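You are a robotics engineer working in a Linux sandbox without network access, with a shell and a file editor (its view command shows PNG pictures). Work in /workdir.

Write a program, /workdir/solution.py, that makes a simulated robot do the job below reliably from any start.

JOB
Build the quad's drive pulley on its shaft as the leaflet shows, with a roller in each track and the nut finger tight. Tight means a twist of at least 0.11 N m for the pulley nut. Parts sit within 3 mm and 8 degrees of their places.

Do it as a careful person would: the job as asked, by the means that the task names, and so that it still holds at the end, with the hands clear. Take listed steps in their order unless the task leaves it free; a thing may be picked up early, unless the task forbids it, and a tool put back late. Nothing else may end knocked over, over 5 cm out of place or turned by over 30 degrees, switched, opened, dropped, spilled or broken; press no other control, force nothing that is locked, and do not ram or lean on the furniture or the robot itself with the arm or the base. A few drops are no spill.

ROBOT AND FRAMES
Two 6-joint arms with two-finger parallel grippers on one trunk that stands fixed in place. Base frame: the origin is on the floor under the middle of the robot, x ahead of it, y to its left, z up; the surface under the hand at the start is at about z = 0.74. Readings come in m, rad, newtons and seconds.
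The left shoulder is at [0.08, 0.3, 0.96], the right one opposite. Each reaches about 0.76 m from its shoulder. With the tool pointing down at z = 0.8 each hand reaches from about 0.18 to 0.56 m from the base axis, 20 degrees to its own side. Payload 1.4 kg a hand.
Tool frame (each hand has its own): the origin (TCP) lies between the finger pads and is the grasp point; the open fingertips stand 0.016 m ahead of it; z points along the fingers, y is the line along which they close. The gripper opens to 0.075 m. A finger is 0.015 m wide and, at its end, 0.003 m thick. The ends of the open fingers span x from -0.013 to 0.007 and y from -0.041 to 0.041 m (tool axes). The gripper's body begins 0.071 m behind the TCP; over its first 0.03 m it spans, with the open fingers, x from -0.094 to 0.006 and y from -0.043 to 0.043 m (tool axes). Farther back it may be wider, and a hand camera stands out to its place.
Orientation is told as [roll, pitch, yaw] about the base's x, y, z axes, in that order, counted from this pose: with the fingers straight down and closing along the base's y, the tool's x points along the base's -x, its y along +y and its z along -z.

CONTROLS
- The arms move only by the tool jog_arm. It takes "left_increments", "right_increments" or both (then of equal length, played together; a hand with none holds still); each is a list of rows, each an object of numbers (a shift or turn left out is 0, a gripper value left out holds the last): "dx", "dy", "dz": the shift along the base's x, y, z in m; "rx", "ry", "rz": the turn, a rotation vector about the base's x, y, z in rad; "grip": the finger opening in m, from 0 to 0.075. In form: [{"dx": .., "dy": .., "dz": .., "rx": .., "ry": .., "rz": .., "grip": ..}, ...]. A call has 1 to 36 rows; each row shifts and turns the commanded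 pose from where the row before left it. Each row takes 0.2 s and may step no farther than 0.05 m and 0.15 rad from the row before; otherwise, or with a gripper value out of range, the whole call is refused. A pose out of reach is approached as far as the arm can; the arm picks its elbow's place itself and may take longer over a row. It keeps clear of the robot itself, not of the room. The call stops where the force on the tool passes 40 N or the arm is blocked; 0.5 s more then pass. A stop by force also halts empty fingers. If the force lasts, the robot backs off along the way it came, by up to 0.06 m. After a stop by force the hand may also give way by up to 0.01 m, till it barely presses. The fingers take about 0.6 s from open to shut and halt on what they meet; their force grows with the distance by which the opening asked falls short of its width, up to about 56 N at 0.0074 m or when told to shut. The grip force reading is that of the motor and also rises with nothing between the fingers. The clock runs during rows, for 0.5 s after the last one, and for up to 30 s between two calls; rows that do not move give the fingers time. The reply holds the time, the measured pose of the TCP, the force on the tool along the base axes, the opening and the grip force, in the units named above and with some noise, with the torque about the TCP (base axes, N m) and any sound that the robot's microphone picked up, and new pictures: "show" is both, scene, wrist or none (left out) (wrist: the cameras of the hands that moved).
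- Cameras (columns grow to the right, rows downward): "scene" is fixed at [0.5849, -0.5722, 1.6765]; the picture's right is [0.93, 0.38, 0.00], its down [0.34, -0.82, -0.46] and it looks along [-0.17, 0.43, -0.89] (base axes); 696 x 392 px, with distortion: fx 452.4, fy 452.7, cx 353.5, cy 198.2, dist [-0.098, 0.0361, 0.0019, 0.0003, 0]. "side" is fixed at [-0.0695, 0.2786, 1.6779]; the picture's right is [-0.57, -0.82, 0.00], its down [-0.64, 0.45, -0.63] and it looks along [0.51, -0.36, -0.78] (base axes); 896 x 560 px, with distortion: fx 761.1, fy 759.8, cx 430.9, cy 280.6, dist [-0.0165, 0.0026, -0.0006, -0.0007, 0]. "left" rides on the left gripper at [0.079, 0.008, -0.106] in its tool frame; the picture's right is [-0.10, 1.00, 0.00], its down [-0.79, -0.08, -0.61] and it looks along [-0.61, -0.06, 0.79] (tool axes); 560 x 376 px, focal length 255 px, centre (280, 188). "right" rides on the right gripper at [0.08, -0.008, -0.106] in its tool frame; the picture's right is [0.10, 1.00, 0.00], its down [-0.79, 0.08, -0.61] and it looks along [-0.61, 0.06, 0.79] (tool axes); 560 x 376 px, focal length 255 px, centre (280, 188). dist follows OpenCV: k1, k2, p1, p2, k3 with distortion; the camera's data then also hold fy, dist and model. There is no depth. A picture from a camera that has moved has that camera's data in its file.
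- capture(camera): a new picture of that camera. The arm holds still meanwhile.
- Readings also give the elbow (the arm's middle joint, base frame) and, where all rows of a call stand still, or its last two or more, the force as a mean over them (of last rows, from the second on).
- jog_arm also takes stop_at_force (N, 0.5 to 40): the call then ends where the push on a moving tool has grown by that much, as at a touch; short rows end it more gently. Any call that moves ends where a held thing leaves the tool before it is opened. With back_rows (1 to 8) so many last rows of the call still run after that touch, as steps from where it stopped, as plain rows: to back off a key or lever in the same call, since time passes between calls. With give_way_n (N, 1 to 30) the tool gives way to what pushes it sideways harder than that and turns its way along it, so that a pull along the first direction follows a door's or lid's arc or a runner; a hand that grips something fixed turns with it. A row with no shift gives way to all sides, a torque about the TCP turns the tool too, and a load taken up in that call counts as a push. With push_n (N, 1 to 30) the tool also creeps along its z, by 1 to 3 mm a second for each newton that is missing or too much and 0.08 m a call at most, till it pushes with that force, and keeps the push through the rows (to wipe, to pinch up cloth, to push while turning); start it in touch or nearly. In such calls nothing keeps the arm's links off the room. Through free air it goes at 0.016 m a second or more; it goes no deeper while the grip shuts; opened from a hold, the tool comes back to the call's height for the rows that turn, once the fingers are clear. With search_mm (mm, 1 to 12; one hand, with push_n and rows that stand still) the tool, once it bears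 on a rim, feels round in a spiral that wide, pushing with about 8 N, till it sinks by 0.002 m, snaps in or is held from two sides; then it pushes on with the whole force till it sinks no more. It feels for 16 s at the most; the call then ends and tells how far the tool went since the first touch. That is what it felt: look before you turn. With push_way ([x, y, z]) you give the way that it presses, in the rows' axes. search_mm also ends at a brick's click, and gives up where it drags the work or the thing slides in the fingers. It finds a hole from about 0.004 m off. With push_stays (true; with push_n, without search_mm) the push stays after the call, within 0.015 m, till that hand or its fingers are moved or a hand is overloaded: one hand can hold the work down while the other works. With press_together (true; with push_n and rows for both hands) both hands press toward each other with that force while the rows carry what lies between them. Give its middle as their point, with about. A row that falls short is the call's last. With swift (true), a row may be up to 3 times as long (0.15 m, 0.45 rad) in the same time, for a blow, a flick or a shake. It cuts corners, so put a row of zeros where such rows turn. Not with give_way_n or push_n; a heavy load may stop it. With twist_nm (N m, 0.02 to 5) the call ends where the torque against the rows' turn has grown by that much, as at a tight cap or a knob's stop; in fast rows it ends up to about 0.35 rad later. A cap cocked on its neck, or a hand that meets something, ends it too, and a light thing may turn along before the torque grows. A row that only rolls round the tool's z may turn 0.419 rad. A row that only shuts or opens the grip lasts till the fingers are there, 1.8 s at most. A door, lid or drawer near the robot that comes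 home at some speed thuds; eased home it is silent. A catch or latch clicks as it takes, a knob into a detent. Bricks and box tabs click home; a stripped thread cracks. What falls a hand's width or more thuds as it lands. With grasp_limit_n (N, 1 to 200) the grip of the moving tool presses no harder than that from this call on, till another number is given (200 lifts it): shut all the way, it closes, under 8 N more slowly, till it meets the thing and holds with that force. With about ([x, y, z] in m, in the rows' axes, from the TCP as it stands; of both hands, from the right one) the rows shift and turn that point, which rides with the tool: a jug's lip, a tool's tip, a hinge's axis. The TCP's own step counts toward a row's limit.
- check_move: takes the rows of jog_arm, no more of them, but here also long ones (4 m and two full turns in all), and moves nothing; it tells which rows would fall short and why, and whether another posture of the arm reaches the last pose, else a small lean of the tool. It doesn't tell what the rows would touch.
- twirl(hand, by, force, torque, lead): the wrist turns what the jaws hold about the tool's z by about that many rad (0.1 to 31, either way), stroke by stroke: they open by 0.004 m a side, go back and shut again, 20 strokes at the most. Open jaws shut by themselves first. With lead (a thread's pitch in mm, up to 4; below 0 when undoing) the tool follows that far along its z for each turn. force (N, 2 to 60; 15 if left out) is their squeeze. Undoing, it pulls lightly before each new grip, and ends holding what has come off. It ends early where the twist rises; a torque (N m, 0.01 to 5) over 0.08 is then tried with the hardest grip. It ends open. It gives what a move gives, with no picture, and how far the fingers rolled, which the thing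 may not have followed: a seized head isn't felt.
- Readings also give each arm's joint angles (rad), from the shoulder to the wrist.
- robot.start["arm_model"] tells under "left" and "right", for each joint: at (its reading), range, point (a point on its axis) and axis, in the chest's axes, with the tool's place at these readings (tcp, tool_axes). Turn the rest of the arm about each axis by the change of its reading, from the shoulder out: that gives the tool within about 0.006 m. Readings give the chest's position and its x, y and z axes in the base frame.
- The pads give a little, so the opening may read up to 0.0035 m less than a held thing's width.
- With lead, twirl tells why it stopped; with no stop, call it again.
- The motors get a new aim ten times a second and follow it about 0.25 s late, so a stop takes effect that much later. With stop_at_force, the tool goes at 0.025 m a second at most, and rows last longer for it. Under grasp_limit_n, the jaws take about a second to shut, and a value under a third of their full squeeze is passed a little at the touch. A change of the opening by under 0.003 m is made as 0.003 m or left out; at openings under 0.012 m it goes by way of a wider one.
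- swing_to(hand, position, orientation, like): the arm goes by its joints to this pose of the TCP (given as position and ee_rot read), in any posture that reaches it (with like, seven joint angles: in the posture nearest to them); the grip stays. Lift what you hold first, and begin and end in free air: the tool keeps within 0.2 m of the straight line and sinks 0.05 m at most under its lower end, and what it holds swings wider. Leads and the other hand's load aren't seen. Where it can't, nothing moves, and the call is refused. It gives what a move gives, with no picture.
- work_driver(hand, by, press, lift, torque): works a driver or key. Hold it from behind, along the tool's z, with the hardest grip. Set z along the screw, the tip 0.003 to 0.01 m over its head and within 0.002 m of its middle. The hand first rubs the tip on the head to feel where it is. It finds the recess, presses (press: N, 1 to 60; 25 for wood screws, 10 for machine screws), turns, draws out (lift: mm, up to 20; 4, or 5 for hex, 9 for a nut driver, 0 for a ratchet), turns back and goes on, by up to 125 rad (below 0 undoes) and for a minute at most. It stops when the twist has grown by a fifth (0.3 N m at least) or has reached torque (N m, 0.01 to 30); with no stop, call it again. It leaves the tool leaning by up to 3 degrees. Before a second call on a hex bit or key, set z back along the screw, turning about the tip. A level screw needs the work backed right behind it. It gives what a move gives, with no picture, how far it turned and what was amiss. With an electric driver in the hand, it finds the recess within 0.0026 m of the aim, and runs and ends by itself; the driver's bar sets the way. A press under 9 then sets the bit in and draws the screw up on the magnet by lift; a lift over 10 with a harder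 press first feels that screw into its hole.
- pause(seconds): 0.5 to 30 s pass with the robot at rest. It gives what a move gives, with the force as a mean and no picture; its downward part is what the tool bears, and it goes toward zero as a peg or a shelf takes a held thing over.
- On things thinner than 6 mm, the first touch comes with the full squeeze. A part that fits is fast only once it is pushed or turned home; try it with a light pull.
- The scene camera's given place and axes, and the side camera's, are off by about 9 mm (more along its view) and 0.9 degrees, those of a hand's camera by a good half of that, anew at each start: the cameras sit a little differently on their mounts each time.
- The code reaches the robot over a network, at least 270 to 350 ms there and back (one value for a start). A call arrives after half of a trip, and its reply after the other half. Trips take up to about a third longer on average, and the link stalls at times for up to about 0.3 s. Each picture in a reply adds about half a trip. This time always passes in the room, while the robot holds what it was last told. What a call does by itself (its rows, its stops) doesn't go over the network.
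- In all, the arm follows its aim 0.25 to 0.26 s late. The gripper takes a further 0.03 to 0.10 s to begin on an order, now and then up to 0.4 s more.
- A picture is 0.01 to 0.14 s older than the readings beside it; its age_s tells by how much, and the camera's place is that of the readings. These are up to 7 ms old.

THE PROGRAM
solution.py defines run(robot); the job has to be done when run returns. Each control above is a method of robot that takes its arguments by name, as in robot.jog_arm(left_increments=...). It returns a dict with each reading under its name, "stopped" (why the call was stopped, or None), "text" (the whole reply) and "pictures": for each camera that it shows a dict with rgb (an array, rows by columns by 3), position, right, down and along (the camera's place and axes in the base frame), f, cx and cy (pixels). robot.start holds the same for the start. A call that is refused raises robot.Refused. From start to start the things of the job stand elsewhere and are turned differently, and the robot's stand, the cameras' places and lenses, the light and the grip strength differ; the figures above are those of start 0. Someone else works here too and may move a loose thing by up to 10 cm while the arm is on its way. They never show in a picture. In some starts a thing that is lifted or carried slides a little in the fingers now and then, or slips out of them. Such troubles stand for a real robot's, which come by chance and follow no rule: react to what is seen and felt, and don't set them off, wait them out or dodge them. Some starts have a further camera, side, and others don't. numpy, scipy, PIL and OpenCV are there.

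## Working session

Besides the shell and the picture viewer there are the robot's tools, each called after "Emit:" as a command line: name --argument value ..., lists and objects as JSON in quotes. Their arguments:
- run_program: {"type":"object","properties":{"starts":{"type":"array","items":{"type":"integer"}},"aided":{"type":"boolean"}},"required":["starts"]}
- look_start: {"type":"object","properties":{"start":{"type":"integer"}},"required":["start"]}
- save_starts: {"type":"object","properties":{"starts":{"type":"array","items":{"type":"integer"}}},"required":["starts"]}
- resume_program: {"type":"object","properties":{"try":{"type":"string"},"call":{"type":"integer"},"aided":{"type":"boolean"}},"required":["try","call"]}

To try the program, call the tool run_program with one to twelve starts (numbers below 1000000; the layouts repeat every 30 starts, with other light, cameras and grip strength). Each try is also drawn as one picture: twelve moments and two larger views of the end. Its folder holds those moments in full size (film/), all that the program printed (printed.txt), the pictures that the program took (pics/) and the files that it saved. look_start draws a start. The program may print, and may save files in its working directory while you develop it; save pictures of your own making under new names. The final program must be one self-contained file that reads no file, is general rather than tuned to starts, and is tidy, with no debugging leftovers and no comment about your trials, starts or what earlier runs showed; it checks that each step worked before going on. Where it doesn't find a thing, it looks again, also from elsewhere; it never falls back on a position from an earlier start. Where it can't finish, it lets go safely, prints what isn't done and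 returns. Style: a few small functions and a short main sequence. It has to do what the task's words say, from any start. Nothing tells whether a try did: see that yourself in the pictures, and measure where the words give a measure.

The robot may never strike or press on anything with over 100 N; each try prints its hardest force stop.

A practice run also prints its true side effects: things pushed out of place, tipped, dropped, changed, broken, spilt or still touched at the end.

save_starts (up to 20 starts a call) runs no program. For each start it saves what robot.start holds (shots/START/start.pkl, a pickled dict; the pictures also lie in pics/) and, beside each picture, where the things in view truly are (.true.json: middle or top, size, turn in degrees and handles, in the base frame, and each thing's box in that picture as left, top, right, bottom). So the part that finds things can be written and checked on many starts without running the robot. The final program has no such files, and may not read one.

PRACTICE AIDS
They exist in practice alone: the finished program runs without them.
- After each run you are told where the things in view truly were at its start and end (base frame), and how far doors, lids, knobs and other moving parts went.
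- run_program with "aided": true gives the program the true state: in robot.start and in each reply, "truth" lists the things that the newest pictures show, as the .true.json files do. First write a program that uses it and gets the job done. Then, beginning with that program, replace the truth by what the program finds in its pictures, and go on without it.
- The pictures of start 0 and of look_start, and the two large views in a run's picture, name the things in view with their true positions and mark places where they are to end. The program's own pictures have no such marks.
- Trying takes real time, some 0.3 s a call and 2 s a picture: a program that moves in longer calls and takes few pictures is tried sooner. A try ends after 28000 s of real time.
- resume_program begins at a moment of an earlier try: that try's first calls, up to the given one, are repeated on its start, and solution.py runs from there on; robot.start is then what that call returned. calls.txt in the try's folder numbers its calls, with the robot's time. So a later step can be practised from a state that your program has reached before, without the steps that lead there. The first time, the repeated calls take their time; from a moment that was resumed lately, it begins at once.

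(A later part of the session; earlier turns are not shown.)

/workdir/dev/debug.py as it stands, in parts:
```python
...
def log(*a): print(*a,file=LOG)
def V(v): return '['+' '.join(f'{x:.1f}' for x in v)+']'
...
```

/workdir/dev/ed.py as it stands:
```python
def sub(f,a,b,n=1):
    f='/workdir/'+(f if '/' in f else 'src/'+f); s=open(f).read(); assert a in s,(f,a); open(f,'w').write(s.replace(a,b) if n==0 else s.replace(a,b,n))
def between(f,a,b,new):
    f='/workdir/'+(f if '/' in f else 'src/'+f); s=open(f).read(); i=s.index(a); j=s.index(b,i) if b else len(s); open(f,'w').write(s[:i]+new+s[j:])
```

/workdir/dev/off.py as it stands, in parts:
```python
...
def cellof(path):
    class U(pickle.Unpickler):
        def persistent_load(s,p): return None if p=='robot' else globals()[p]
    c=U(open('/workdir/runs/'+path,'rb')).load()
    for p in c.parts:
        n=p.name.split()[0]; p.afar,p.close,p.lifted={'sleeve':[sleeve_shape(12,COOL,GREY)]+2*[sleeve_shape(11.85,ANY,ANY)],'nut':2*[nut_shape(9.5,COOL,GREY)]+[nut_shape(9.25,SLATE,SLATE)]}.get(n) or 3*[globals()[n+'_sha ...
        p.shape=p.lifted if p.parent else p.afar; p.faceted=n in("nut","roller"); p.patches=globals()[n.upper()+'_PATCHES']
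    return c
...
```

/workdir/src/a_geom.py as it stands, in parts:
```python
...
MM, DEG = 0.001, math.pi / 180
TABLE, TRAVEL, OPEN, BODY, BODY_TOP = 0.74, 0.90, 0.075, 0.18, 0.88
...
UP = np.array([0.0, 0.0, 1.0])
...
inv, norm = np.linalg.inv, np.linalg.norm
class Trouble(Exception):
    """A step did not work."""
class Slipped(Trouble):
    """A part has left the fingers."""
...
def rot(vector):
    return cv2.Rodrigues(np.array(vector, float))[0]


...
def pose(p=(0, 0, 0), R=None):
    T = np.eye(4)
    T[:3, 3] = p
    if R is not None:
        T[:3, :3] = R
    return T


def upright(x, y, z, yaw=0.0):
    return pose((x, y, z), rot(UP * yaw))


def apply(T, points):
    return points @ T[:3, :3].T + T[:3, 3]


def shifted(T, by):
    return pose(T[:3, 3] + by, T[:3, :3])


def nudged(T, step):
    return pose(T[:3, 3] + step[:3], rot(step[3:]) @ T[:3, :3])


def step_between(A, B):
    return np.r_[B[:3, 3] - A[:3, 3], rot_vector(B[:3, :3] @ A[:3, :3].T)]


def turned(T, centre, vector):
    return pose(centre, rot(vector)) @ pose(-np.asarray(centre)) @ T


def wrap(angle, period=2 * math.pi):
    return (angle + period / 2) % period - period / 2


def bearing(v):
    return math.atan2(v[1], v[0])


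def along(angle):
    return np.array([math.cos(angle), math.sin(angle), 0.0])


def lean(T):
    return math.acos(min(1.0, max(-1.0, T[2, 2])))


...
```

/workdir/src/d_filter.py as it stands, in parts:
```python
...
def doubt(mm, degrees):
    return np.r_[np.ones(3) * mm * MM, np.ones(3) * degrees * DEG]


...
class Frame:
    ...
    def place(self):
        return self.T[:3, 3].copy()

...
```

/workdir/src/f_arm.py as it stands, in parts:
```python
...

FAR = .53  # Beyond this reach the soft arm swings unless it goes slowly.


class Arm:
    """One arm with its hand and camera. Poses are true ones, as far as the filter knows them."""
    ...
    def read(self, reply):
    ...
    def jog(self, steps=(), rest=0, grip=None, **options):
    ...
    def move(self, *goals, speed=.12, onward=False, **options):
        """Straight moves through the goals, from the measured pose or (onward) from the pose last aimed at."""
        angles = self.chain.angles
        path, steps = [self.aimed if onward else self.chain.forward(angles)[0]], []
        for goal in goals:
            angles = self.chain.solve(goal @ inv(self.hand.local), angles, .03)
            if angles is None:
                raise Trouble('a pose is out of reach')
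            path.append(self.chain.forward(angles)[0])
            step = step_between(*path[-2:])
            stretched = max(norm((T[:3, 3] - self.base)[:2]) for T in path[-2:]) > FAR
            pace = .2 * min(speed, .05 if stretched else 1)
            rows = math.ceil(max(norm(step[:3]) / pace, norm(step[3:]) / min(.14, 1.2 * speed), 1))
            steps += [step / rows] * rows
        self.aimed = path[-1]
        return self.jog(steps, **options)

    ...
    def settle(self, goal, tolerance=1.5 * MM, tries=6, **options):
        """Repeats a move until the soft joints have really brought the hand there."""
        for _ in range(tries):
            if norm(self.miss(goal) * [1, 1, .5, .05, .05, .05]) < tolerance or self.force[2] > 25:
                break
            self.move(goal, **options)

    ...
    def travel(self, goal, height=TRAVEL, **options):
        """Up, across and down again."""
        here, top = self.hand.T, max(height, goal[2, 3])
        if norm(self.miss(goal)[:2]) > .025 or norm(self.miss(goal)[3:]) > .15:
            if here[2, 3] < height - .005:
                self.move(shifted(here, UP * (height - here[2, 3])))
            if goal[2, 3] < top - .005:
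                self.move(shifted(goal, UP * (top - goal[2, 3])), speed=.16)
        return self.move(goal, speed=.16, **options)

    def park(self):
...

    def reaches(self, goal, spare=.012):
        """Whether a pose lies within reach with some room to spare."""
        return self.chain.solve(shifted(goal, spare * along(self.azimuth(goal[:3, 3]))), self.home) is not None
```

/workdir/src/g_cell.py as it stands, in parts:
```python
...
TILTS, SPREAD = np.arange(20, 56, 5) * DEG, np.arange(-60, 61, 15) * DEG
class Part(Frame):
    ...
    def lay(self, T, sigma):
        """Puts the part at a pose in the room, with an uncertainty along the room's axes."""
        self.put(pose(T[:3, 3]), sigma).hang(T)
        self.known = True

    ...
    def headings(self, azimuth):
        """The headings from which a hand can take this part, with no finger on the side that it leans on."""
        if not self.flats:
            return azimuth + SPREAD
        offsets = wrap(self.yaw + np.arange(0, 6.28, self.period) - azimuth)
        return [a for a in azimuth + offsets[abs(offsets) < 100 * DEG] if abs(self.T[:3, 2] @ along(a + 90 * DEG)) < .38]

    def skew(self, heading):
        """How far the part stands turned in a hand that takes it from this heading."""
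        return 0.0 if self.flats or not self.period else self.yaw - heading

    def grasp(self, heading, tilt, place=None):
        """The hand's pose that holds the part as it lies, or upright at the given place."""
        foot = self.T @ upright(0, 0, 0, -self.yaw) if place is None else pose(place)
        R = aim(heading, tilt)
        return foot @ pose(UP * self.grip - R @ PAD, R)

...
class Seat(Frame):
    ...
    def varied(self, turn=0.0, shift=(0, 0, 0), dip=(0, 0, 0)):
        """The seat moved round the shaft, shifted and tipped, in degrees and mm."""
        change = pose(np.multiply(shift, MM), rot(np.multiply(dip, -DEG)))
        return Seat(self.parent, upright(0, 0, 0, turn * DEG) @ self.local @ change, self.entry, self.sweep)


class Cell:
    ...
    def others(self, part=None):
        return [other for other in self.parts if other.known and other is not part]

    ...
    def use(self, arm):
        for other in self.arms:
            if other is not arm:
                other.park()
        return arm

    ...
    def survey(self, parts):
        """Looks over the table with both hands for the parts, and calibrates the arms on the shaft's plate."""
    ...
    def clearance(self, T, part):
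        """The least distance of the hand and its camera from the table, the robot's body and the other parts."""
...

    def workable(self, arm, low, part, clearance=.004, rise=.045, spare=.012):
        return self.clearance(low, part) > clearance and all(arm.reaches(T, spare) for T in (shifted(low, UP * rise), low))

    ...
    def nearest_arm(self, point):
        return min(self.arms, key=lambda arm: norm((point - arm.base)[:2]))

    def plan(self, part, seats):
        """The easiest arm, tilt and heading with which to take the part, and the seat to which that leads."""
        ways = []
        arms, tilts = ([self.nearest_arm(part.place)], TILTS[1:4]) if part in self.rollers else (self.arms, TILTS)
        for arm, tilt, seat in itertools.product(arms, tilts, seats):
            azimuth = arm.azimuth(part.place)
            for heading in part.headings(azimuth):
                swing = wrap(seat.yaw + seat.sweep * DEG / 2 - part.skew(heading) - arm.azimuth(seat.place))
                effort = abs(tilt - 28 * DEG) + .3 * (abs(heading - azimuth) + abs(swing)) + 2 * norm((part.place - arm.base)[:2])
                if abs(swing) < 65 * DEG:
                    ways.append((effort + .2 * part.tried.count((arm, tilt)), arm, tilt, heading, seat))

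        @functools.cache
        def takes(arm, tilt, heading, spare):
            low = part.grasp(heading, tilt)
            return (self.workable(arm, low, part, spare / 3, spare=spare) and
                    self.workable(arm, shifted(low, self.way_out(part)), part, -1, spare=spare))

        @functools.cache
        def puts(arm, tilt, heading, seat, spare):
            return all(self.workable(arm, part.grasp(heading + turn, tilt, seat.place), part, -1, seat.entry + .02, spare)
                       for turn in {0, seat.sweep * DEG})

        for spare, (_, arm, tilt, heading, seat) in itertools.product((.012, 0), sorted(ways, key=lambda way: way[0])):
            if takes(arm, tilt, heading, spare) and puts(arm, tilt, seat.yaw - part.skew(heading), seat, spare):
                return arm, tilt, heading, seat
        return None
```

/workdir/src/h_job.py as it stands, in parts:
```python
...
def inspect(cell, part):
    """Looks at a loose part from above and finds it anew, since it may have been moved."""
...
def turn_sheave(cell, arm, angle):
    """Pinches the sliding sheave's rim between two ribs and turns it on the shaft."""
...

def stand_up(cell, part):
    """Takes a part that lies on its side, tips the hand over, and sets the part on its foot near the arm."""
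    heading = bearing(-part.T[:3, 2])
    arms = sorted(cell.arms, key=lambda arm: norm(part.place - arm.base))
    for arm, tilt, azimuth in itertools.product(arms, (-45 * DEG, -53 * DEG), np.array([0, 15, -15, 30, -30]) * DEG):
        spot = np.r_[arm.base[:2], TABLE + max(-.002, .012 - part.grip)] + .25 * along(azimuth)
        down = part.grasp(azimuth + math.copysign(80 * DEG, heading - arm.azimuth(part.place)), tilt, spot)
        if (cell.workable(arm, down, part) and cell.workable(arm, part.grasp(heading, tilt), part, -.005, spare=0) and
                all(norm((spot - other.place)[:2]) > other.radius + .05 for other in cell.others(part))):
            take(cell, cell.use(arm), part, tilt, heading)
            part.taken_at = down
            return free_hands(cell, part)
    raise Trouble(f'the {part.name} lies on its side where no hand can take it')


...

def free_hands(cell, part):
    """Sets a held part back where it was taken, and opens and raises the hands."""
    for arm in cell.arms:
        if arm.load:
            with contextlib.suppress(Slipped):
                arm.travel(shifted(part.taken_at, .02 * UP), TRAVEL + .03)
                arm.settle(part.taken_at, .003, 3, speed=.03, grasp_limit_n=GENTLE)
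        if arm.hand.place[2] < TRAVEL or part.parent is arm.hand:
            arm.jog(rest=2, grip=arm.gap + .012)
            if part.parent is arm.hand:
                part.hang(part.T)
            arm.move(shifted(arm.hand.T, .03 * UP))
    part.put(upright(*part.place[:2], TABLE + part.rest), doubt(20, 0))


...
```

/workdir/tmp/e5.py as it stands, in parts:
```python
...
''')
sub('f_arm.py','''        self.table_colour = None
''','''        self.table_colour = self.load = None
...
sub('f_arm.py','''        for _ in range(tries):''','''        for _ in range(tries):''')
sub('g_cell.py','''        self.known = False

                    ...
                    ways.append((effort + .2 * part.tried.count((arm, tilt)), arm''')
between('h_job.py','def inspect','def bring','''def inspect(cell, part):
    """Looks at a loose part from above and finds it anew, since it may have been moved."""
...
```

```bash
cd /workdir; PYTHONPATH=dev python - <<'E'
from ed import *
sub('f_arm.py',"""            stretched = max(norm((T[:3, 3] - self.base)[:2]) for T in path[-2:]) > FAR
            pace = .2 * min(speed, .05 if stretched else 1)
""","""            pace = .2 * min(speed, .05 if any(map(self.far, path[-2:])) else 1)
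""")
sub('f_arm.py',"""                self.move(shifted(here, UP * (height - here[2, 3])))
            if goal[2, 3] < top - .005:
                self.move(shifted(goal, UP * (top - goal[2, 3])), speed=.16)
        return self.move(goal, speed=.16, **options)
""","""                self.move(self.eased(shifted(here, UP * (height - here[2, 3]))))
            if goal[2, 3] < top - .005:
                self.move(self.eased(shifted(goal, UP * (top - goal[2, 3]))), speed=.16)
        return self.move(goal, speed=.16, **options)

    def eased(self, T):
        \"\"\"A pose on the way, tipped outward and then drawn in until the elbow is well bent.\"\"\"
        out = along(self.azimuth(T[:3, 3]))
        while self.far(T) and not self.reaches(T, .025):
            T = turned(T, T[:3, 3], np.cross(out, UP) * 2 * DEG) if lean(T) > 131 * DEG else shifted(T, -.008 * out)
        return T
""")
sub('f_arm.py',"""    def reaches(self""","""    def far(self, T):
        \"\"\"Whether a pose lies so far out that the soft arm swings there unless it goes slowly.\"\"\"
        return norm((T[:3, 3] - self.base)[:2]) > .53

    def reaches(self""")
sub('f_arm.py',"""FAR = .53  # Beyond this reach the soft arm swings unless it goes slowly.


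""","")
between('h_job.py',"def stand_up","def free_hands",'''def bring_near(cell, part):
    """Takes a part that lies awkwardly or on its side, and sets it on its foot near the arm."""
    for arm in sorted(cell.arms, key=lambda arm: norm(part.place - arm.base)):
        facing = arm.azimuth(part.place)
        grips = ([(tilt * DEG, bearing(-part.T[:3, 2])) for tilt in (-45, -53)] if part.toppled else
                 itertools.product(TILTS, part.headings(facing)))
        for tilt, heading in grips:
            if not cell.workable(arm, part.grasp(heading, tilt), part, -.005, spare=0):
                continue
            for turn, azimuth in itertools.product((20, 50, 80), np.array([0, 15, -15, 30, -30]) * DEG):
                spot = np.r_[arm.base[:2], TABLE + max(-.002, .012 - part.grip)] + .28 * along(azimuth)
                down = part.grasp(azimuth + math.copysign(turn * DEG, heading - facing), tilt, spot)
                if cell.vacant(spot, part) and cell.workable(arm, down, part, rise=.1):
                    take(cell, cell.use(arm), part, tilt, heading)
                    part.taken_at = down
                    return free_hands(cell, part)
    raise Trouble(f'the {part.name} lies where no hand can take it')


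def fetch(cell, part):
    """Finds and takes the part. Where no hand could bring it to a seat, the seat or the part is moved first."""
    if not part.known:
        cell.survey([part])
    if not part.known:
        raise Trouble(f'the {part.name} is nowhere in sight')
    inspect(cell, part)
    for _ in range(4):
        seats = cell.seats(part)
        way = cell.plan(part, seats)
        if way:
            arm, tilt, heading, seat = way
            take(cell, cell.use(arm), part, tilt, heading)
            return arm, seat
        if seats[0].parent is cell.sliding and cell.plan(part, [seats[0].varied(a) for a in range(0, 360, 20)]):
            arm = cell.nearest_arm(part.place)
            wanted = arm.azimuth(cell.shaft.place) + part.skew(arm.azimuth(part.place))
            angle = min((wrap(wanted - seat.yaw) for seat in seats), key=abs)
            turn_sheave(cell, arm, np.clip(angle, -80 * DEG, 80 * DEG))
        else:
            bring_near(cell, part)
            inspect(cell, part)
    raise Trouble(f'the {part.name} is out of reach')


''')
sub('g_cell.py',"""    def workable(self""","""    def vacant(self, spot, part):
        return all(norm((spot - other.place)[:2]) > other.radius + part.radius + .04 for other in self.others(part))

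    def workable(self""")
sub('g_cell.py',"""        ways = []
        arms, tilts""","""        if part.toppled:
            return None
        ways = []
        arms, tilts""")
E
cat > tmp/bn.py <<'E'
exec(open('/workdir/dev/off.py').read())
import os
c=cellof('046_start89/'+sorted([f for f in os.listdir('/workdir/runs/046_start89') if f.startswith('cell_')],key=lambda f:int(f[5:-4]))[-2])
c.use=lambda a:a
def take(cell,arm,part,tilt,heading): global got; got=(arm,tilt,heading)
def free_hands(cell,part): pass
rng=np.random.default_rng(0); res={}
for part in (c.rollers[-1],c.sleeve):
  T0,par=part.T,part.parent; n=[0,0,0,0]
  for k in range(60):
    p=(rng.uniform(.28,.76),rng.uniform(-.5,.45)); yaw=rng.uniform(-1.5,1.5)
    if k==0: p,yaw=(.701,.078),173*DEG
    if norm(np.array(p)-c.shaft.place[:2])<.09: continue
    T=upright(*p,TABLE,yaw)
    if part is c.sleeve: T=upright(*p,TABLE,c.nearest_arm(T[:3,3]).azimuth(T[:3,3])+yaw)@pose((.02,0,.012),rot([0,-90*DEG,0]))
    part.lay(T,doubt(1,1)); seats=c.seats(part)
    if c.plan(part,[seats[0].varied(a) for a in range(0,360,20)]): n[0]+=1; continue
    try: bring_near(c,part)
    except Trouble: n[3]+=1; print('none',part.name,np.round(p,2),round(yaw/DEG)); continue
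    arm,tilt,heading=got; H=part.grasp(heading,tilt); new=part.taken_at@inv(H)@part.T; part.lay(new,doubt(1,1))
    ok=bool(c.plan(part,[seats[0].varied(a) for a in range(0,360,20)])); n[1 if ok else 2]+=1
    if k==0 or not ok: print(part.name,np.round(p,2),arm.side,round(tilt/DEG),round(heading/DEG),new[:3,3]*1000,round(part.yaw/DEG),round(lean(new)/DEG),ok)
  print(part.name,'direct/moved/moved-but-stuck/none',n); part.known=False
E
time python tmp/bn.py
```

```text
none roller [0.7 0.1] 173
none roller [0.7 0.3] -85
none roller [ 0.7 -0.5] 39
none roller [0.8 0.1] 26
none roller [ 0.6 -0.1] -63
none roller [ 0.6 -0. ] -33
none roller [ 0.7 -0.3] 21
none roller [ 0.7 -0.3] -77
none roller [ 0.7 -0.1] 44
none roller [ 0.7 -0.4] 39
none roller [0.7 0.4] -83
none roller [0.7 0.4] 79
none roller [ 0.7 -0. ] -46
none roller [0.3 0.2] 20
none roller [ 0.6 -0. ] 74
none roller [ 0.7 -0.3] -65
none roller [ 0.7 -0.1] 9
none roller [ 0.7 -0.1] 57
none roller [ 0.7 -0.4] 63
none roller [ 0.3 -0.1] -12
none roller [ 0.7 -0. ] -27
none roller [ 0.8 -0.2] -55
none roller [0.7 0.4] 43
roller direct/moved/moved-but-stuck/none [30, 4, 0, 23]
none sleeve [0.7 0.1] 173
none sleeve [0.8 0.1] -31
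none sleeve [0.6 0.1] 79
none sleeve [ 0.7 -0.1] 71
none sleeve [0.7 0.4] -64
none sleeve [ 0.3 -0.4] 63
none sleeve [ 0.7 -0. ] 84
none sleeve [ 0.7 -0.1] -30
none sleeve [0.8 0.2] -2
none sleeve [0.6 0.3] 83
none sleeve [ 0.7 -0.1] 82
none sleeve [ 0.8 -0. ] 44
none sleeve [ 0.7 -0.1] 63
none sleeve [ 0.3 -0.1] -12
none sleeve [0.7 0.1] 56
none sleeve [0.7 0.1] -79
none sleeve [0.6 0. ] 56
none sleeve [ 0.6 -0.1] 15
none sleeve [ 0.6 -0.2] -56
none sleeve [ 0.6 -0.2] -29
none sleeve [ 0.7 -0.3] 2
none sleeve [0.7 0. ] -48
none sleeve [ 0.3 -0.3] 13
none sleeve [ 0.7 -0.2] -45
sleeve direct/moved/moved-but-stuck/none [0, 34, 0, 24]
real	0m10.704s
user	0m16.662s
sys	0m0.059s
```

```bash
cd /workdir; cat > tmp/bn2.py <<'E'
exec(open('/workdir/tmp/bn.py').read().split('rng=')[0])
part=c.rollers[-1]; part.lay(upright(.701,.078,TABLE,173*DEG),doubt(1,1)); arm=c.arms[1]; f=arm.azimuth(part.place)
for tilt in TILTS[2:]:
  for h in part.headings(f):
    g=part.grasp(h,tilt); out=[]
    for turn in (20,50,80):
        spot=np.r_[arm.base[:2],TABLE-.0015]+.28*along(0); d=part.grasp(turn*DEG,tilt,spot); out.append((round(c.clearance(d,part)*1000),int(arm.reaches(d)),int(arm.reaches(shifted(d,.1*UP)))))
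    print(round(tilt/DEG),round(h/DEG),round(c.clearance(g,part)*1000),arm.reaches(g,0),arm.reaches(shifted(g,.045*UP),0),out, round((apply(g,arm.camera.local[:3,3])[2]-TABLE)*1000))
E
python tmp/bn2.py
```

```text
30 -7 29 False False [(8, 1, 1), (28, 1, 1), (28, 1, 1)] 80
35 -7 29 False False [(3, 1, 1), (28, 1, 1), (28, 1, 1)] 68
40 -7 28 False False [(-1, 1, 1), (27, 1, 1), (27, 1, 1)] 55
45 -7 16 False False [(-4, 1, 1), (14, 1, 1), (14, 1, 1)] 42
50 -7 3 True True [(-7, 1, 1), (2, 1, 1), (2, 1, 1)] 29
55 -7 -10 True True [(-19, 1, 1), (-11, 1, 1), (-11, 0, 0)] 15
```

```bash
cd /workdir; PYTHONPATH=dev python - <<'E'
from ed import *
sub('h_job.py',"cell.workable(arm, down, part, rise=.1)","cell.workable(arm, down, part, 0, .1)")
E
python tmp/bn.py | grep -v "^none sleeve"
```

```text
roller [0.7 0.1] left 50 -7 [340.1 300.1 738.5] -130 0 True
none roller [0.7 0.3] -85
none roller [ 0.7 -0.5] 39
none roller [0.8 0.1] 26
none roller [ 0.6 -0.1] -63
none roller [ 0.6 -0. ] -33
none roller [ 0.7 -0.3] 21
none roller [ 0.7 -0.3] -77
none roller [ 0.7 -0.1] 44
none roller [ 0.7 -0.4] 39
none roller [0.7 0.4] -83
none roller [0.7 0.4] 79
none roller [ 0.7 -0. ] -46
none roller [0.3 0.2] 20
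none roller [ 0.6 -0. ] 74
none roller [ 0.7 -0.3] -65
none roller [ 0.7 -0.1] 9
none roller [ 0.7 -0.4] 63
none roller [ 0.3 -0.1] -12
none roller [ 0.7 -0. ] -27
none roller [ 0.8 -0.2] -55
none roller [0.7 0.4] 43
roller direct/moved/moved-but-stuck/none [30, 6, 0, 21]
sleeve direct/moved/moved-but-stuck/none [0, 34, 0, 24]
```

```bash
cd /workdir; cat > dev/drop3.py <<'E'

_bring=bring; DROPS={}
def bring(cell,arm,part,seat):
    rng=DROPS.setdefault('rng',np.random.default_rng(int(abs(cell.shaft.place[0])*1e7)))
    todo=DROPS.setdefault('todo',[cell.sleeve,cell.rollers[5]]); far=DROPS.setdefault('far',[cell.rollers[1]])
    if part in far:
        far.remove(part); az=-10*DEG*rng.random(); spot=np.r_[arm.base[:2],TABLE+.004]+.63*along(az)
        if cell.vacant(spot,part):
            g=part.grasp(az+rng.uniform(-.2,.2),45*DEG,spot); arm.travel(shifted(g,.03*UP)); arm.settle(g,.003,3,speed=.03)
            log('TROUBLE-INJECT far',part.name,V(part.place*1000)); arm.jog(rest=6,grip=arm.gap+.006); raise Slipped('test drop')
    if part in todo:
        todo.remove(part); tr=arm.travel; f=rng.uniform(-.3,.6)
        def travel(goal,height=TRAVEL,**k):
            here=arm.hand.T; top=shifted(here,UP*(height-here[2,3]))
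            if f<0: arm.move(shifted(here,UP*(height-here[2,3])*(1+2*f)))
            else: arm.move(arm.eased(top)); arm.move(nudged(top,f*step_between(top,goal)),speed=.16)
            log('TROUBLE-INJECT',part.name,round(f,2),V(part.place*1000)); arm.jog(rest=6,grip=arm.gap+.006); raise Slipped('test drop')
        arm.travel=travel
        try: _bring(cell,arm,part,seat)
        finally: del arm.travel
    _bring(cell,arm,part,seat)
_build=build
def build(cell,left):
    del left[-2:]; _build(cell,left)
def tighten(cell): pass
E
dev/mk dev/drop3.py
```

```text
1434 solution.py
```

Emit:
run_program --starts '[78,82,76,40,44,52]' --aided true

```text
start 78: the program ran to its end; ended at 175 s after 119 calls; force stops 0; side effects: none; picture: runs/047_start78/film.png
truly, at the start (base frame, m): finned sheave middle [0.376, 0.176, 0.755], turned 18.0 degrees; pulley sleeve middle [0.469, 0.287, 0.76], turned 40.0 degrees; sliding sheave middle [0.637, 0.262, 0.759], turned -83.0 degrees; roller weight middle [0.455, -0.081, 0.757], turned 0.0 degrees; roller weight middle [0.455, -0.125, 0.757], turned 0.0 degrees; roller weight middle [0.455, -0.169, 0.757], turned 0.0 degrees; roller weight middle [0.499, -0.081, 0.757], turned 0.0 degrees; roller weight middle [0.499, -0.125, 0.757], turned 0.0 degrees; roller weight middle [0.499, -0.169, 0.757], turned 0.0 degrees; ramp plate middle [0.622, 0.05, 0.752], turned 171.0 degrees; pulley washer middle [0.468, -0.247, 0.758], turned -90.0 degrees; pulley nut middle [0.468, -0.303, 0.761], turned -90.0 degrees
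truly, at the end (base frame, m): finned sheave middle [0.498, 0.05, 0.777], turned 12.0 degrees; pulley sleeve middle [0.399, 0.175, 0.752], turned -26.0 degrees; sliding sheave middle [0.637, 0.262, 0.759], turned -83.0 degrees; roller weight middle [0.455, -0.081, 0.757], turned 0.0 degrees; roller weight middle [0.455, -0.125, 0.757], turned 0.0 degrees; roller weight middle [0.455, -0.169, 0.757], turned 0.0 degrees; roller weight middle [0.499, -0.081, 0.757], turned 0.0 degrees; roller weight middle [0.499, -0.125, 0.757], turned 0.0 degrees; roller weight middle [0.499, -0.169, 0.757], turned 0.0 degrees; ramp plate middle [0.622, 0.05, 0.752], turned 171.0 degrees; pulley washer middle [0.468, -0.247, 0.758], turned -90.0 degrees; pulley nut middle [0.468, -0.303, 0.761], turned -90.0 degrees
Starting over, since test drop.
Starting over, since the sleeve lies where no hand can take it.
Starting over, since the sleeve lies where no hand can take it.
Starting over, since the sleeve lies where no hand can take it.
Starting over, since the sleeve lies where no hand can take it.
Stopped, since the sleeve could not be fitted. Not done: sleeve, sliding sheave, roller, roller, roller, roller, roller, roller, ramp plate, tightening the nut

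start 82: the program ran to its end; ended at 981 s after 625 calls; force stops 0; side effects: none; picture: runs/047_start82/film.png
truly, at the start (base frame, m): finned sheave middle [0.39, 0.091, 0.755], turned 177.0 degrees; pulley sleeve middle [0.545, 0.126, 0.76], turned -116.0 degrees; sliding sheave middle [0.676, 0.032, 0.759], turned 73.0 degrees; roller weight middle [0.505, -0.181, 0.757], turned 0.0 degrees; roller weight middle [0.505, -0.225, 0.757], turned 0.0 degrees; roller weight middle [0.505, -0.269, 0.757], turned 0.0 degrees; roller weight middle [0.549, -0.181, 0.757], turned 0.0 degrees; roller weight middle [0.549, -0.225, 0.757], turned 0.0 degrees; roller weight middle [0.549, -0.269, 0.757], turned 0.0 degrees; ramp plate middle [0.363, -0.049, 0.752], turned 166.0 degrees; pulley washer middle [0.518, -0.347, 0.758], turned -90.0 degrees; pulley nut middle [0.518, -0.403, 0.761], turned -90.0 degrees
truly, at the end (base frame, m): finned sheave middle [0.548, -0.05, 0.777], turned -178.0 degrees; pulley sleeve middle [0.548, -0.05, 0.812], turned -20.0 degrees; sliding sheave middle [0.548, -0.05, 0.811], turned -45.0 degrees; roller weight middle [0.542, -0.076, 0.815], turned 74.0 degrees; roller weight middle [0.575, -0.044, 0.815], turned -165.0 degrees; roller weight middle [0.524, -0.057, 0.815], turned -163.0 degrees; roller weight middle [0.566, -0.068, 0.815], turned -45.0 degrees; roller weight middle [0.556, -0.024, 0.815], turned 75.0 degrees; roller weight middle [0.531, -0.032, 0.815], turned 135.0 degrees; ramp plate middle [0.548, -0.05, 0.83], turned -165.0 degrees; pulley washer middle [0.518, -0.347, 0.758], turned -90.0 degrees; pulley nut middle [0.518, -0.403, 0.761], turned -90.0 degrees
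Starting over, since the sleeve has been moved.
Starting over, since test drop.
Starting over, since test drop.
Starting over, since test drop.
The pulley is built and its nut is tight.

start 76: the program ran to its end; ended at 931 s after 543 calls; force stops 0; side effects: none; picture: runs/047_start76/film.png
truly, at the start (base frame, m): finned sheave middle [0.37, 0.206, 0.755], turned 146.0 degrees; pulley sleeve middle [0.609, 0.33, 0.76], turned -104.0 degrees; sliding sheave middle [0.56, 0.176, 0.759], turned 175.0 degrees; roller weight middle [0.455, -0.131, 0.757], turned 0.0 degrees; roller weight middle [0.455, -0.175, 0.757], turned 0.0 degrees; roller weight middle [0.455, -0.219, 0.757], turned 0.0 degrees; roller weight middle [0.499, -0.131, 0.757], turned 0.0 degrees; roller weight middle [0.499, -0.175, 0.757], turned 0.0 degrees; roller weight middle [0.499, -0.219, 0.757], turned 0.0 degrees; ramp plate middle [0.704, -0.051, 0.752], turned -63.0 degrees; pulley washer middle [0.468, -0.297, 0.758], turned -90.0 degrees; pulley nut middle [0.468, -0.353, 0.761], turned -90.0 degrees
truly, at the end (base frame, m): finned sheave middle [0.498, 0.0, 0.777], turned 125.0 degrees; pulley sleeve middle [0.586, 0.185, 0.775], turned -169.0 degrees; sliding sheave middle [0.558, 0.176, 0.759], turned 172.0 degrees; roller weight middle [0.455, -0.131, 0.757], turned 0.0 degrees; roller weight middle [0.455, -0.175, 0.757], turned 0.0 degrees; roller weight middle [0.455, -0.219, 0.757], turned 0.0 degrees; roller weight middle [0.499, -0.131, 0.757], turned 0.0 degrees; roller weight middle [0.499, -0.175, 0.757], turned 0.0 degrees; roller weight middle [0.499, -0.219, 0.757], turned 0.0 degrees; ramp plate middle [0.704, -0.051,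 0.752], turned -63.0 degrees; pulley washer middle [0.468, -0.297, 0.758], turned -90.0 degrees; pulley nut middle [0.468, -0.353, 0.761], turned -90.0 degrees
Starting over, since the finned sheave has been moved.
Starting over, since the finned sheave sticks.
Starting over, since test drop.
Starting over, since the sleeve lies where no hand can take it.
Starting over, since the sleeve lies where no hand can take it.
Starting over, since the sleeve lies where no hand can take it.
Starting over, since the sleeve lies where no hand can take it.
Stopped, since the sleeve could not be fitted. Not done: sleeve, sliding sheave, roller, roller, roller, roller, roller, roller, ramp plate, tightening the nut

start 40: the program ran to its end; ended at 177 s after 116 calls; force stops 0; side effects: none; picture: runs/047_start40/film.png
truly, at the start (base frame, m): finned sheave middle [0.632, 0.023, 0.755], turned -5.0 degrees; pulley sleeve middle [0.304, 0.275, 0.76], turned 99.0 degrees; sliding sheave middle [0.544, 0.31, 0.759], turned 171.0 degrees; roller weight middle [0.455, -0.131, 0.757], turned 0.0 degrees; roller weight middle [0.455, -0.175, 0.757], turned 0.0 degrees; roller weight middle [0.455, -0.219, 0.757], turned 0.0 degrees; roller weight middle [0.499, -0.131, 0.757], turned 0.0 degrees; roller weight middle [0.499, -0.175, 0.757], turned 0.0 degrees; roller weight middle [0.499, -0.219, 0.757], turned 0.0 degrees; ramp plate middle [0.653, -0.269, 0.752], turned -130.0 degrees; pulley washer middle [0.468, -0.297, 0.758], turned -90.0 degrees; pulley nut middle [0.47, -0.353, 0.761], turned -91.0 degrees
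truly, at the end (base frame, m): finned sheave middle [0.498, 0.0, 0.777], turned -6.0 degrees; pulley sleeve middle [0.266, 0.287, 0.752], turned 68.0 degrees; sliding sheave middle [0.544, 0.31, 0.759], turned 171.0 degrees; roller weight middle [0.455, -0.131, 0.757], turned 0.0 degrees; roller weight middle [0.455, -0.175, 0.757], turned 0.0 degrees; roller weight middle [0.455, -0.219, 0.757], turned 0.0 degrees; roller weight middle [0.499, -0.131, 0.757], turned 0.0 degrees; roller weight middle [0.499, -0.175, 0.757], turned 0.0 degrees; roller weight middle [0.499, -0.219, 0.757], turned 0.0 degrees; ramp plate middle [0.653, -0.269, 0.752], turned -130.0 degrees; pulley washer middle [0.468, -0.297, 0.758], turned -90.0 degrees; pulley nut middle [0.47, -0.353, 0.761], turned -91.0 degrees
Starting over, since test drop.
Starting over, since the sleeve lies where no hand can take it.
Starting over, since the sleeve lies where no hand can take it.
Starting over, since the sleeve lies where no hand can take it.
Starting over, since the sleeve lies where no hand can take it.
Stopped, since the sleeve could not be fitted. Not done: sleeve, sliding sheave, roller, roller, roller, roller, roller, roller, ramp plate, tightening the nut

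start 44: the program ran to its end; ended at 193 s after 114 calls; force stops 0; side effects: none; picture: runs/047_start44/film.png
truly, at the start (base frame, m): finned sheave middle [0.436, 0.087, 0.755], turned -109.0 degrees; pulley sleeve middle [0.682, -0.117, 0.76], turned 114.0 degrees; sliding sheave middle [0.566, 0.298, 0.759], turned -69.0 degrees; roller weight middle [0.505, -0.231, 0.757], turned 0.0 degrees; roller weight middle [0.505, -0.275, 0.757], turned 0.0 degrees; roller weight middle [0.505, -0.319, 0.757], turned 0.0 degrees; roller weight middle [0.549, -0.231, 0.757], turned 0.0 degrees; roller weight middle [0.549, -0.275, 0.757], turned 0.0 degrees; roller weight middle [0.549, -0.319, 0.757], turned 0.0 degrees; ramp plate middle [0.742, -0.309, 0.752], turned 151.0 degrees; pulley washer middle [0.518, -0.397, 0.758], turned -90.0 degrees; pulley nut middle [0.518, -0.453, 0.761], turned -90.0 degrees
truly, at the end (base frame, m): finned sheave middle [0.548, -0.1, 0.777], turned -126.0 degrees; pulley sleeve middle [0.685, -0.09, 0.752], turned 153.0 degrees; sliding sheave middle [0.566, 0.298, 0.759], turned -69.0 degrees; roller weight middle [0.505, -0.231, 0.757], turned 0.0 degrees; roller weight middle [0.505, -0.275, 0.757], turned 0.0 degrees; roller weight middle [0.505, -0.319, 0.757], turned 0.0 degrees; roller weight middle [0.549, -0.231, 0.757], turned 0.0 degrees; roller weight middle [0.549, -0.275, 0.757], turned 0.0 degrees; roller weight middle [0.549, -0.319, 0.757], turned 0.0 degrees; ramp plate middle [0.742, -0.309, 0.752], turned 151.0 degrees; pulley washer middle [0.518, -0.397, 0.758], turned -90.0 degrees; pulley nut middle [0.518, -0.453, 0.761], turned -90.0 degrees
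Starting over, since test drop.
Starting over, since the sleeve lies where no hand can take it.
Starting over, since the sleeve lies where no hand can take it.
Starting over, since the sleeve lies where no hand can take it.
Starting over, since the sleeve lies where no hand can take it.
Stopped, since the sleeve could not be fitted. Not done: sleeve, sliding sheave, roller, roller, roller, roller, roller, roller, ramp plate, tightening the nut

start 52: the program ran to its end; ended at 924 s after 607 calls; force stops 0; side effects: cv roller on the floor; picture: runs/047_start52/film.png
truly, at the start (base frame, m): finned sheave middle [0.39, 0.091, 0.755], turned 177.0 degrees; pulley sleeve middle [0.545, 0.126, 0.76], turned -116.0 degrees; sliding sheave middle [0.676, 0.032, 0.759], turned 73.0 degrees; roller weight middle [0.505, -0.181, 0.757], turned 0.0 degrees; roller weight middle [0.505, -0.225, 0.757], turned 0.0 degrees; roller weight middle [0.505, -0.269, 0.757], turned 0.0 degrees; roller weight middle [0.549, -0.181, 0.757], turned 0.0 degrees; roller weight middle [0.549, -0.225, 0.757], turned 0.0 degrees; roller weight middle [0.549, -0.269, 0.757], turned 0.0 degrees; ramp plate middle [0.363, -0.049, 0.752], turned 166.0 degrees; pulley washer middle [0.518, -0.347, 0.758], turned -90.0 degrees; pulley nut middle [0.518, -0.403, 0.761], turned -90.0 degrees
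truly, at the end (base frame, m): finned sheave middle [0.548, -0.05, 0.777], turned -178.0 degrees; pulley sleeve middle [0.548, -0.051, 0.812], turned -3.0 degrees; sliding sheave middle [0.548, -0.051, 0.811], turned -47.0 degrees; roller weight middle [0.757, -1.472, 0.009], turned -20.0 degrees; roller weight middle [0.556, -0.026, 0.815], turned -107.0 degrees; roller weight middle [0.54, -0.076, 0.815], turned -107.0 degrees; roller weight middle [0.573, -0.045, 0.815], turned 13.0 degrees; roller weight middle [0.565, -0.07, 0.815], turned -47.0 degrees; roller weight middle [0.53, -0.032, 0.815], turned -47.0 degrees; ramp plate middle [0.363, -0.049, 0.752], turned 166.0 degrees; pulley washer middle [0.518, -0.347, 0.758], turned -90.0 degrees; pulley nut middle [0.518, -0.403, 0.761], turned -90.0 degrees
Starting over, since test drop.
Starting over, since test drop.
Starting over, since test drop.
Starting over, since the roller is not in sight.
Starting over, since the roller is nowhere in sight.
Starting over, since the roller is nowhere in sight.
Starting over, since the roller is nowhere in sight.
Stopped, since the roller could not be fitted. Not done: roller, ramp plate, tightening the nut
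```

```bash
cd /workdir; grep -E "^TROUBLE|^MOVED|^PLAN|limit at|blocked" runs/047_start76/log.txt | cut -c1-130 | head -9; dev/lc 047_start76 'has been moved' 1,62 | cut -c1-170
```

```text
PLAN finned sheave [382.4 200.4 740.2] left [30.0 -17.1 -31.3]
MOVED finned sheave [422.0 285.0 755.0] tilt 0 from [370.0 206.0 755.0]
TROUBLE the finned sheave has been moved build/take
PLAN finned sheave [435.9 278.8 740.1] left [25.0 -3.2 -31.2]
TROUBLE the finned sheave sticks build/insert
MOVED finned sheave [423.0 290.0 755.0] tilt 0 from [422.0 285.0 755.0]
PLAN finned sheave [439.1 278.3 742.4] left [35.0 -3.2 -31.4]
PLAN sleeve [634.9 309.7 740.0] left [30.0 1.0 -31.5]
TROUBLE-INJECT sleeve 0.36 [589.8 190.4 894.4]
TROUBLE the finned sheave has been moved build/take
26 l build/free_hands d[0 0 0] L[0.3 -0.4 -0.3] Fz1 g63.0/0 
27 l build/free_hands d[0.3 -0.1 31.0] L[-0.7 -1.1 -2.2] Fz-1 g63.0/0 
28 l inspect/travel d[0.3 -0.1 52.7] L[-0.9 1.4 0.1] Fz-2 g63.0/0 
29 l inspect/travel d[-10.9 1.9 4.3] L[-0.9 0.6 2.5] Fz-2 g63.0/0 
30 l inspect/travel d[0.5 -0.5 -40.2] L[4.5 -0.7 2.5] Fz1 g63.0/0 
  v13 c31 build/inspect: sha 0.32[506.1 -10.3] | fin 0.64 [435.9 278.8 740.1] l0.2 err[13.9 -6.3 0.1] t0
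PLAN finned sheave [435.9 278.8 740.1] left [25.0 -3.2 -31.2]
32 l take/travel d[0.3 -0.1 36.2] L[-3.4 0.6 -4.3] Fz-1 g63.0/0 
33 l take/travel d[64.9 74.9 -0.7]rz14 L[-1.8 -1.0 1.5] Fz-0 g63.0/0 
34 l take/travel d[0.9 1.2 -82.5] L[4.2 1.0 2.5] Fz2 g51.0/0 
  v14 c35 build/take: sha 0.36[507.1 -11.4] | fin 0.62 [437.9 277.3 740.5] l0.4 err[15.8 -7.7 0.5] t0
36 l take/travel d[-4.1 -2.9 -29.3] L[-1.0 1.6 -1.4] Fz3 g51.0/0 
  v15 c37 build/take: sha 0.31[507.7 -12.2] | fin 0.61 [438.9 276.6 740.3] l0.4 err[16.8 -8.4 0.3] t0
38 l take/travel d[1.1 -2.2 -10.5] L[1.4 -0.3 0.5] Fz1 g51.0/0 
  v16 c39 build/take: sha 0.30[507.8 -12.3] | fin 0.59 [439.2 276.6 740.3] l0.5 err[17.1 -8.4 0.3] t0
40 l take/settle d[-1.1 0.3 -3.6] L[-0.3 0 0.3] Fz1 g51.0/0 
41 l build/take d[0 0 0] L[0.1 -0.2 0.1] Fz1 g29.1/56 
42 l take/settle d[0.4 0 25.6] L[-8.8 0.1 -8.5] Fz-3 g29.1/56 finn[-78.3 289.0 16.3] 1.2 
43 l take/settle d[8.7 0 8.4] L[0 -0.3 -0.6] Fz-2 g29.1/56 finn[-68.8 288.2 24.8] 0.2 
  v17 c44 take/watch: sha 0.35[507.8 -12.3] | fin 0.53 [-69.0 288.1 24.9] l0.1 err[16.9 -8.3 -0.1] t0
45 l bring/travel d[1.1 0 125.3] L[2.9 -0.2 0.8] Fz-4 g29.1/56 finn[-65.7 287.0 149.7] 0 
46 l bring/travel d[120.0 -183.3 -8.0]rz-18 L[-1.2 2.3 -2.2] Fz-4 g29.1/56 finn[49.6 92.0 146.1] 0.7 
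  v18 c47 line_up/watch: sha 0.51[507.9 -12.3] | fin 0.45 [50.3 88.4 141.2] l1.1 err[15.4 -13.8 5.2] t1
48 l bring/line_up d[-45.5 -86.6 4.7]rz-11 L[-0.3 0.9 10.0] Fz0 g29.1/56 finn[0.2 0.9 156.2] 1.3 
  v19 c49 line_up/watch: fin 0.48 [0.2 1.0 156.0] l1.2 err[15.9 -14.1 10.9] t1
50 l bring/line_up d[0.1 -1.3 -17.4] L[-0.6 -0.1 0.5] Fz-2 g29.1/56 finn[-0.5 0.1 138.6] 0.2 
  v20 c51 line_up/watch: sha 0.17[508.4 -13.9] | fin 0.47 [-3.8 0.8 137.6] l0.4 err[12.7 -15.1 9.6] t1
52 l lower/line_up d[3.7 -0.5 -6.7] L[1.1 -1.7 2.0] Fz0 g29.1/56 finn[1.4 -1.9 133.4] 0.6 
  v21 c53 line_up/watch: sha 0.16[508.5 -14.1] | fin 0.47 [0.7 -1.9 133.3] l0.4 err[13.0 -15.0 9.2] t1
54 l lower/line_up d[-0.5 1.8 -6.8] L[1.1 -1.1 0.5] Fz-3 g29.1/56 finn[1.2 -1.2 126.8] 0.1 
55 l lower d[-1.2 1.1 -3.5] L[0.6 -0.1 -3.1] Fz-2 g29.1/56 finn[0.7 0 120.2] 0.2 
56 l lower d[-0.1 0 -5.0] L[0.8 0.5 -1.7] Fz0 g29.1/56 finn[0.9 0.6 116.6] 0.2 
57 l lower d[0 0 -5.0] L[0.4 0.5 -0.8] Fz-1 g29.1/56 finn[0.6 0.5 112.5] 0.3 
58 l lower d[-0.1 0.1 -5.0] L[1.3 0.5 0.2] Fz-2 g29.1/56 finn[1.4 0.6 108.5] 0.3 
59 l lower d[-0.4 0.2 -5.0] L[0.3 -1.0 -1.0] Fz-3 g29.4/17 finn[0.2 -0.7 102.4] 0.5 
60 l lower d[0.2 -0.2 -5.0] L[0.7 -0.1 2.9] Fz-2 g29.4/17 finn[0.9 -0.1 101.3] 0.6 
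61 l lower d[-1.2 0.7 -5.0] L[2.1 -0.6 2.7] Fz-1 g29.4/18 finn[1.3 0 96.2] 0.8 
62 l lower d[0 0 -5.0] L[1.8 -0.7 3.0] Fz0 g29.4/17 finn[1.1 -0.1 91.6] 1.0 
63 l lower d[-0.2 0.1 -5.0] L[1.9 -0.8 3.5] Fz-1 g29.4/17 finn[1.0 -0.1 87.1] 0.9 
64 l lower d[-0.2 0.1 -5.0] L[2.3 -0.6 4.0] Fz-1 g29.4/17 finn[1.3 0.2 82.6] 0.9 
65 l lower d[-0.2 0.1 -5.0] L[2.6 -0.4 2.5] Fz-1 g29.4/17 finn[1.5 0.5 76.1] 0.9 
66 l lower d[0.3 -0.2 -5.0] L[2.5 0 3.5] Fz1 g29.4/17 finn[1.9 0.6 72.2] 1.1 
67 l lower d[-0.4 0.2 -5.0] L[3.0 -0.4 2.4] Fz-1 g29.4/17 finn[2.0 0.3 66.1] 1.0 
68 l lower d[0.2 -0.2 -5.0] L[2.6 0 4.0] Fz-0 g29.4/18 finn[1.9 0.4 62.6] 1.2 
69 l lower d[-0.5 0.3 -5.0] L[3.0 -0.5 3.3] Fz-1 g29.4/17 finn[1.9 0.2 57.0] 1.2 
70 l lower d[0.1 -0.1 -5.0] L[2.6 -0.2 3.1] Fz-2 g29.4/17 finn[1.7 0.4 51.8] 1.1 
71 l lower d[0 0 -5.0] L[2.8 -0.4 2.5] Fz-2 g29.4/17 finn[2.0 0.2 46.2] 1.0 
72 l lower d[0.1 -0.1 -5.0] L[2.7 -0.5 3.3] Fz-2 g29.4/17 finn[2.0 0 42.0] 1.2 
73 l lower d[-0.3 0.2 -5.0] L[2.5 -1.5 3.3] Fz-1 g29.4/18 finn[1.6 -1.0 37.0] 1.3 
74 l lower d[-0.1 0.1 -5.0] L[3.1 -0.8 4.3] Fz-1 g29.4/17 finn[2.2 -0.2 33.1] 1.3 
75 l lower d[-0.4 0.2 -5.0] L[3.6 -1.0 6.4] Fz1 g29.4/18 finn[2.4 -0.2 30.2] 1.3 
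76 l lower d[-0.7 0.4 -5.0] L[4.9 -0.9 10.9] Fz4 g29.4/17 finn[3.1 0.2 29.7] 1.4 
77 l lower/wriggle d[-1.0 0.6 0] L[5.5 -2.3 10.6] Fz2 g29.4/17 finn[2.8 -0.7 29.7] 2.0 
78 l lower d[1.1 -0.7 0] L[4.4 -1.6 10.7] Fz1 g29.4/17 finn[2.8 -0.8 29.6] 1.7 
79 l lower/wriggle d[-1.1 0.7 0] L[5.3 -2.4 10.8] Fz1 g29.4/18 finn[2.5 -0.9 29.8] 1.7 
80 l lower d[1.1 -0.7 0] L[4.4 -1.9 10.7] Fz2 g29.4/18 finn[2.6 -1.0 29.5] 1.6 
81 l lower/wriggle d[-1.1 0.7 0] L[5.6 -1.9 10.8] Fz3 g29.4/17 finn[2.9 -0.3 29.8] 1.8 
82 l lower d[1.1 -0.7 0] L[3.4 -3.0 10.5] Fz1 g29.4/17 finn[1.7 -2.0 29.4] 1.7 
83 l lower/wriggle d[-1.0 0.6 0] L[5.1 -2.8 10.9] Fz2 g29.4/17 finn[2.4 -1.4 29.9] 1.9 
84 l lower d[1.0 -0.6 0] L[4.1 -3.1 11.2] Fz-1 g29.4/17 finn[2.2 -2.4 30.1] 1.9 
85 l lower/wriggle d[-1.2 0.8 0] L[5.3 -3.1 10.7] Fz2 g29.4/17 finn[2.3 -1.8 29.8] 2.2 
```

```bash
cd /workdir; dev/vs 047_start76 None 2 0.55 18 19 20 21; grep -E "^  v(2[2-9]|3[0-9]|4[0-9]) " runs/047_start76/log.txt | cut -c1-140 | sed -n '1,30p' | awk 'NR%2==1'; grep -E "^  v[0-9] |^  v1[0-2] " runs/047_start76/log.txt | cut -c1-120
```

```text
  v22 c89 line_up/watch: sha 0.19[508.6 -14.4] | fin 0.48 [-0.8 1.1 134.5] l0.8 err[12.9 -15.1 9.4] t1
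  v24 c127 line_up/watch: sha 0.18[508.7 -14.6] | fin 0.46 [-0.9 0.1 136.6] l0.3 err[12.8 -15.4 9.6] t1
  v26 c165 line_up/watch: sha 0.19[508.8 -14.8] | fin 0.48 [-0.6 0.1 132.3] l0.9 err[12.4 -15.7 9.3] t1
  v28 c203 line_up/watch: sha 0.19[508.7 -14.8] | fin 0.47 [0.4 -1.9 131.6] l0.5 err[12.3 -15.6 9.5] t1
  v30 c241 line_up/watch: sha 0.20[508.7 -14.8] | fin 0.47 [-0.2 -0.4 131.1] l0.2 err[12.5 -16.2 10.0] t2
  v32 c278 line_up/watch: sha 0.21[508.6 -15.1] | fin 0.45 [2.2 -1.2 135.6] l0.5 err[11.8 -15.2 10.6] t1
  v34 c315 line_up/watch: sha 0.20[508.5 -15.0] | fin 0.45 [1.5 -0.8 133.4] l0.4 err[11.8 -15.9 11.4] t1
  v36 c361 build/inspect: sha 0.42[508.6 -15.6] | fin 0.67 [439.1 278.3 742.4] l0.7 err[15.9 -11.7 2.4] t0
  v38 c367 build/take: sha 0.32[508.9 -15.8] | fin 0.58 [439.7 277.8 741.0] l1.0 err[16.4 -12.1 1.0] t0
  v40 c374 take/watch: sha 0.34[508.8 -15.7] | fin 0.57 [-70.0 293.7 25.8] l1.6 err[16.4 -12.0 0.8] t0
  v42 c379 line_up/watch: sha 0.53[509.0 -16.0] | fin 0.50 [-3.1 4.5 141.8] l0.6 err[5.9 -11.6 5.7] t2
  v44 c383 line_up/watch: sha 0.53[509.0 -16.0] | fin 0.51 [1.3 -0.8 132.8] l0.5 err[6.2 -12.8 5.7] t1
  v46 c403 line_up/watch: sha 0.53[509.1 -16.1] | fin 0.48 [-0.2 -1.5 132.8] l0.2 err[6.0 -12.6 4.7] t2
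  v48 c423 line_up/watch: sha 0.54[509.1 -16.0] | fin 0.47 [-0.3 1.4 134.9] l0.3 err[5.7 -12.5 3.9] t2
  v1 c3 build/survey: fin 0.75
  v2 c3 build/survey: sha 0.40[499.6 1.6]
  v3 c5 build/survey: sha 0.43[501.0 1.3]
  v4 c7 build/survey: sha 0.44[494.8 2.1]
  v5 c9 build/survey: sha 0.47[494.6 1.1]
  v6 c12 build/survey: fin 0.67
  v7 c12 build/survey: sha 0.42[498.0 -1.2]
  v8 c14 build/survey: sha 0.44[504.4 -6.5]
  v9 c16 build/survey: sha 0.45[504.9 -6.5]
  v10 c18 build/survey: sha 0.49[506.0 -9.2]
  v11 c21 build/inspect: sha 0.26[506.3 -9.5] | fin 0.64 [382.4 200.4 740.2] l0.2 err[12.4 -5.6 0.2] t0
  v12 c25 build/take: sha 0.34[506.2 -9.9] | fin(NO) -0.01 [381.6 200.5 740.1] l0.3 err[-40.5 -84.5 0.1] t0
```

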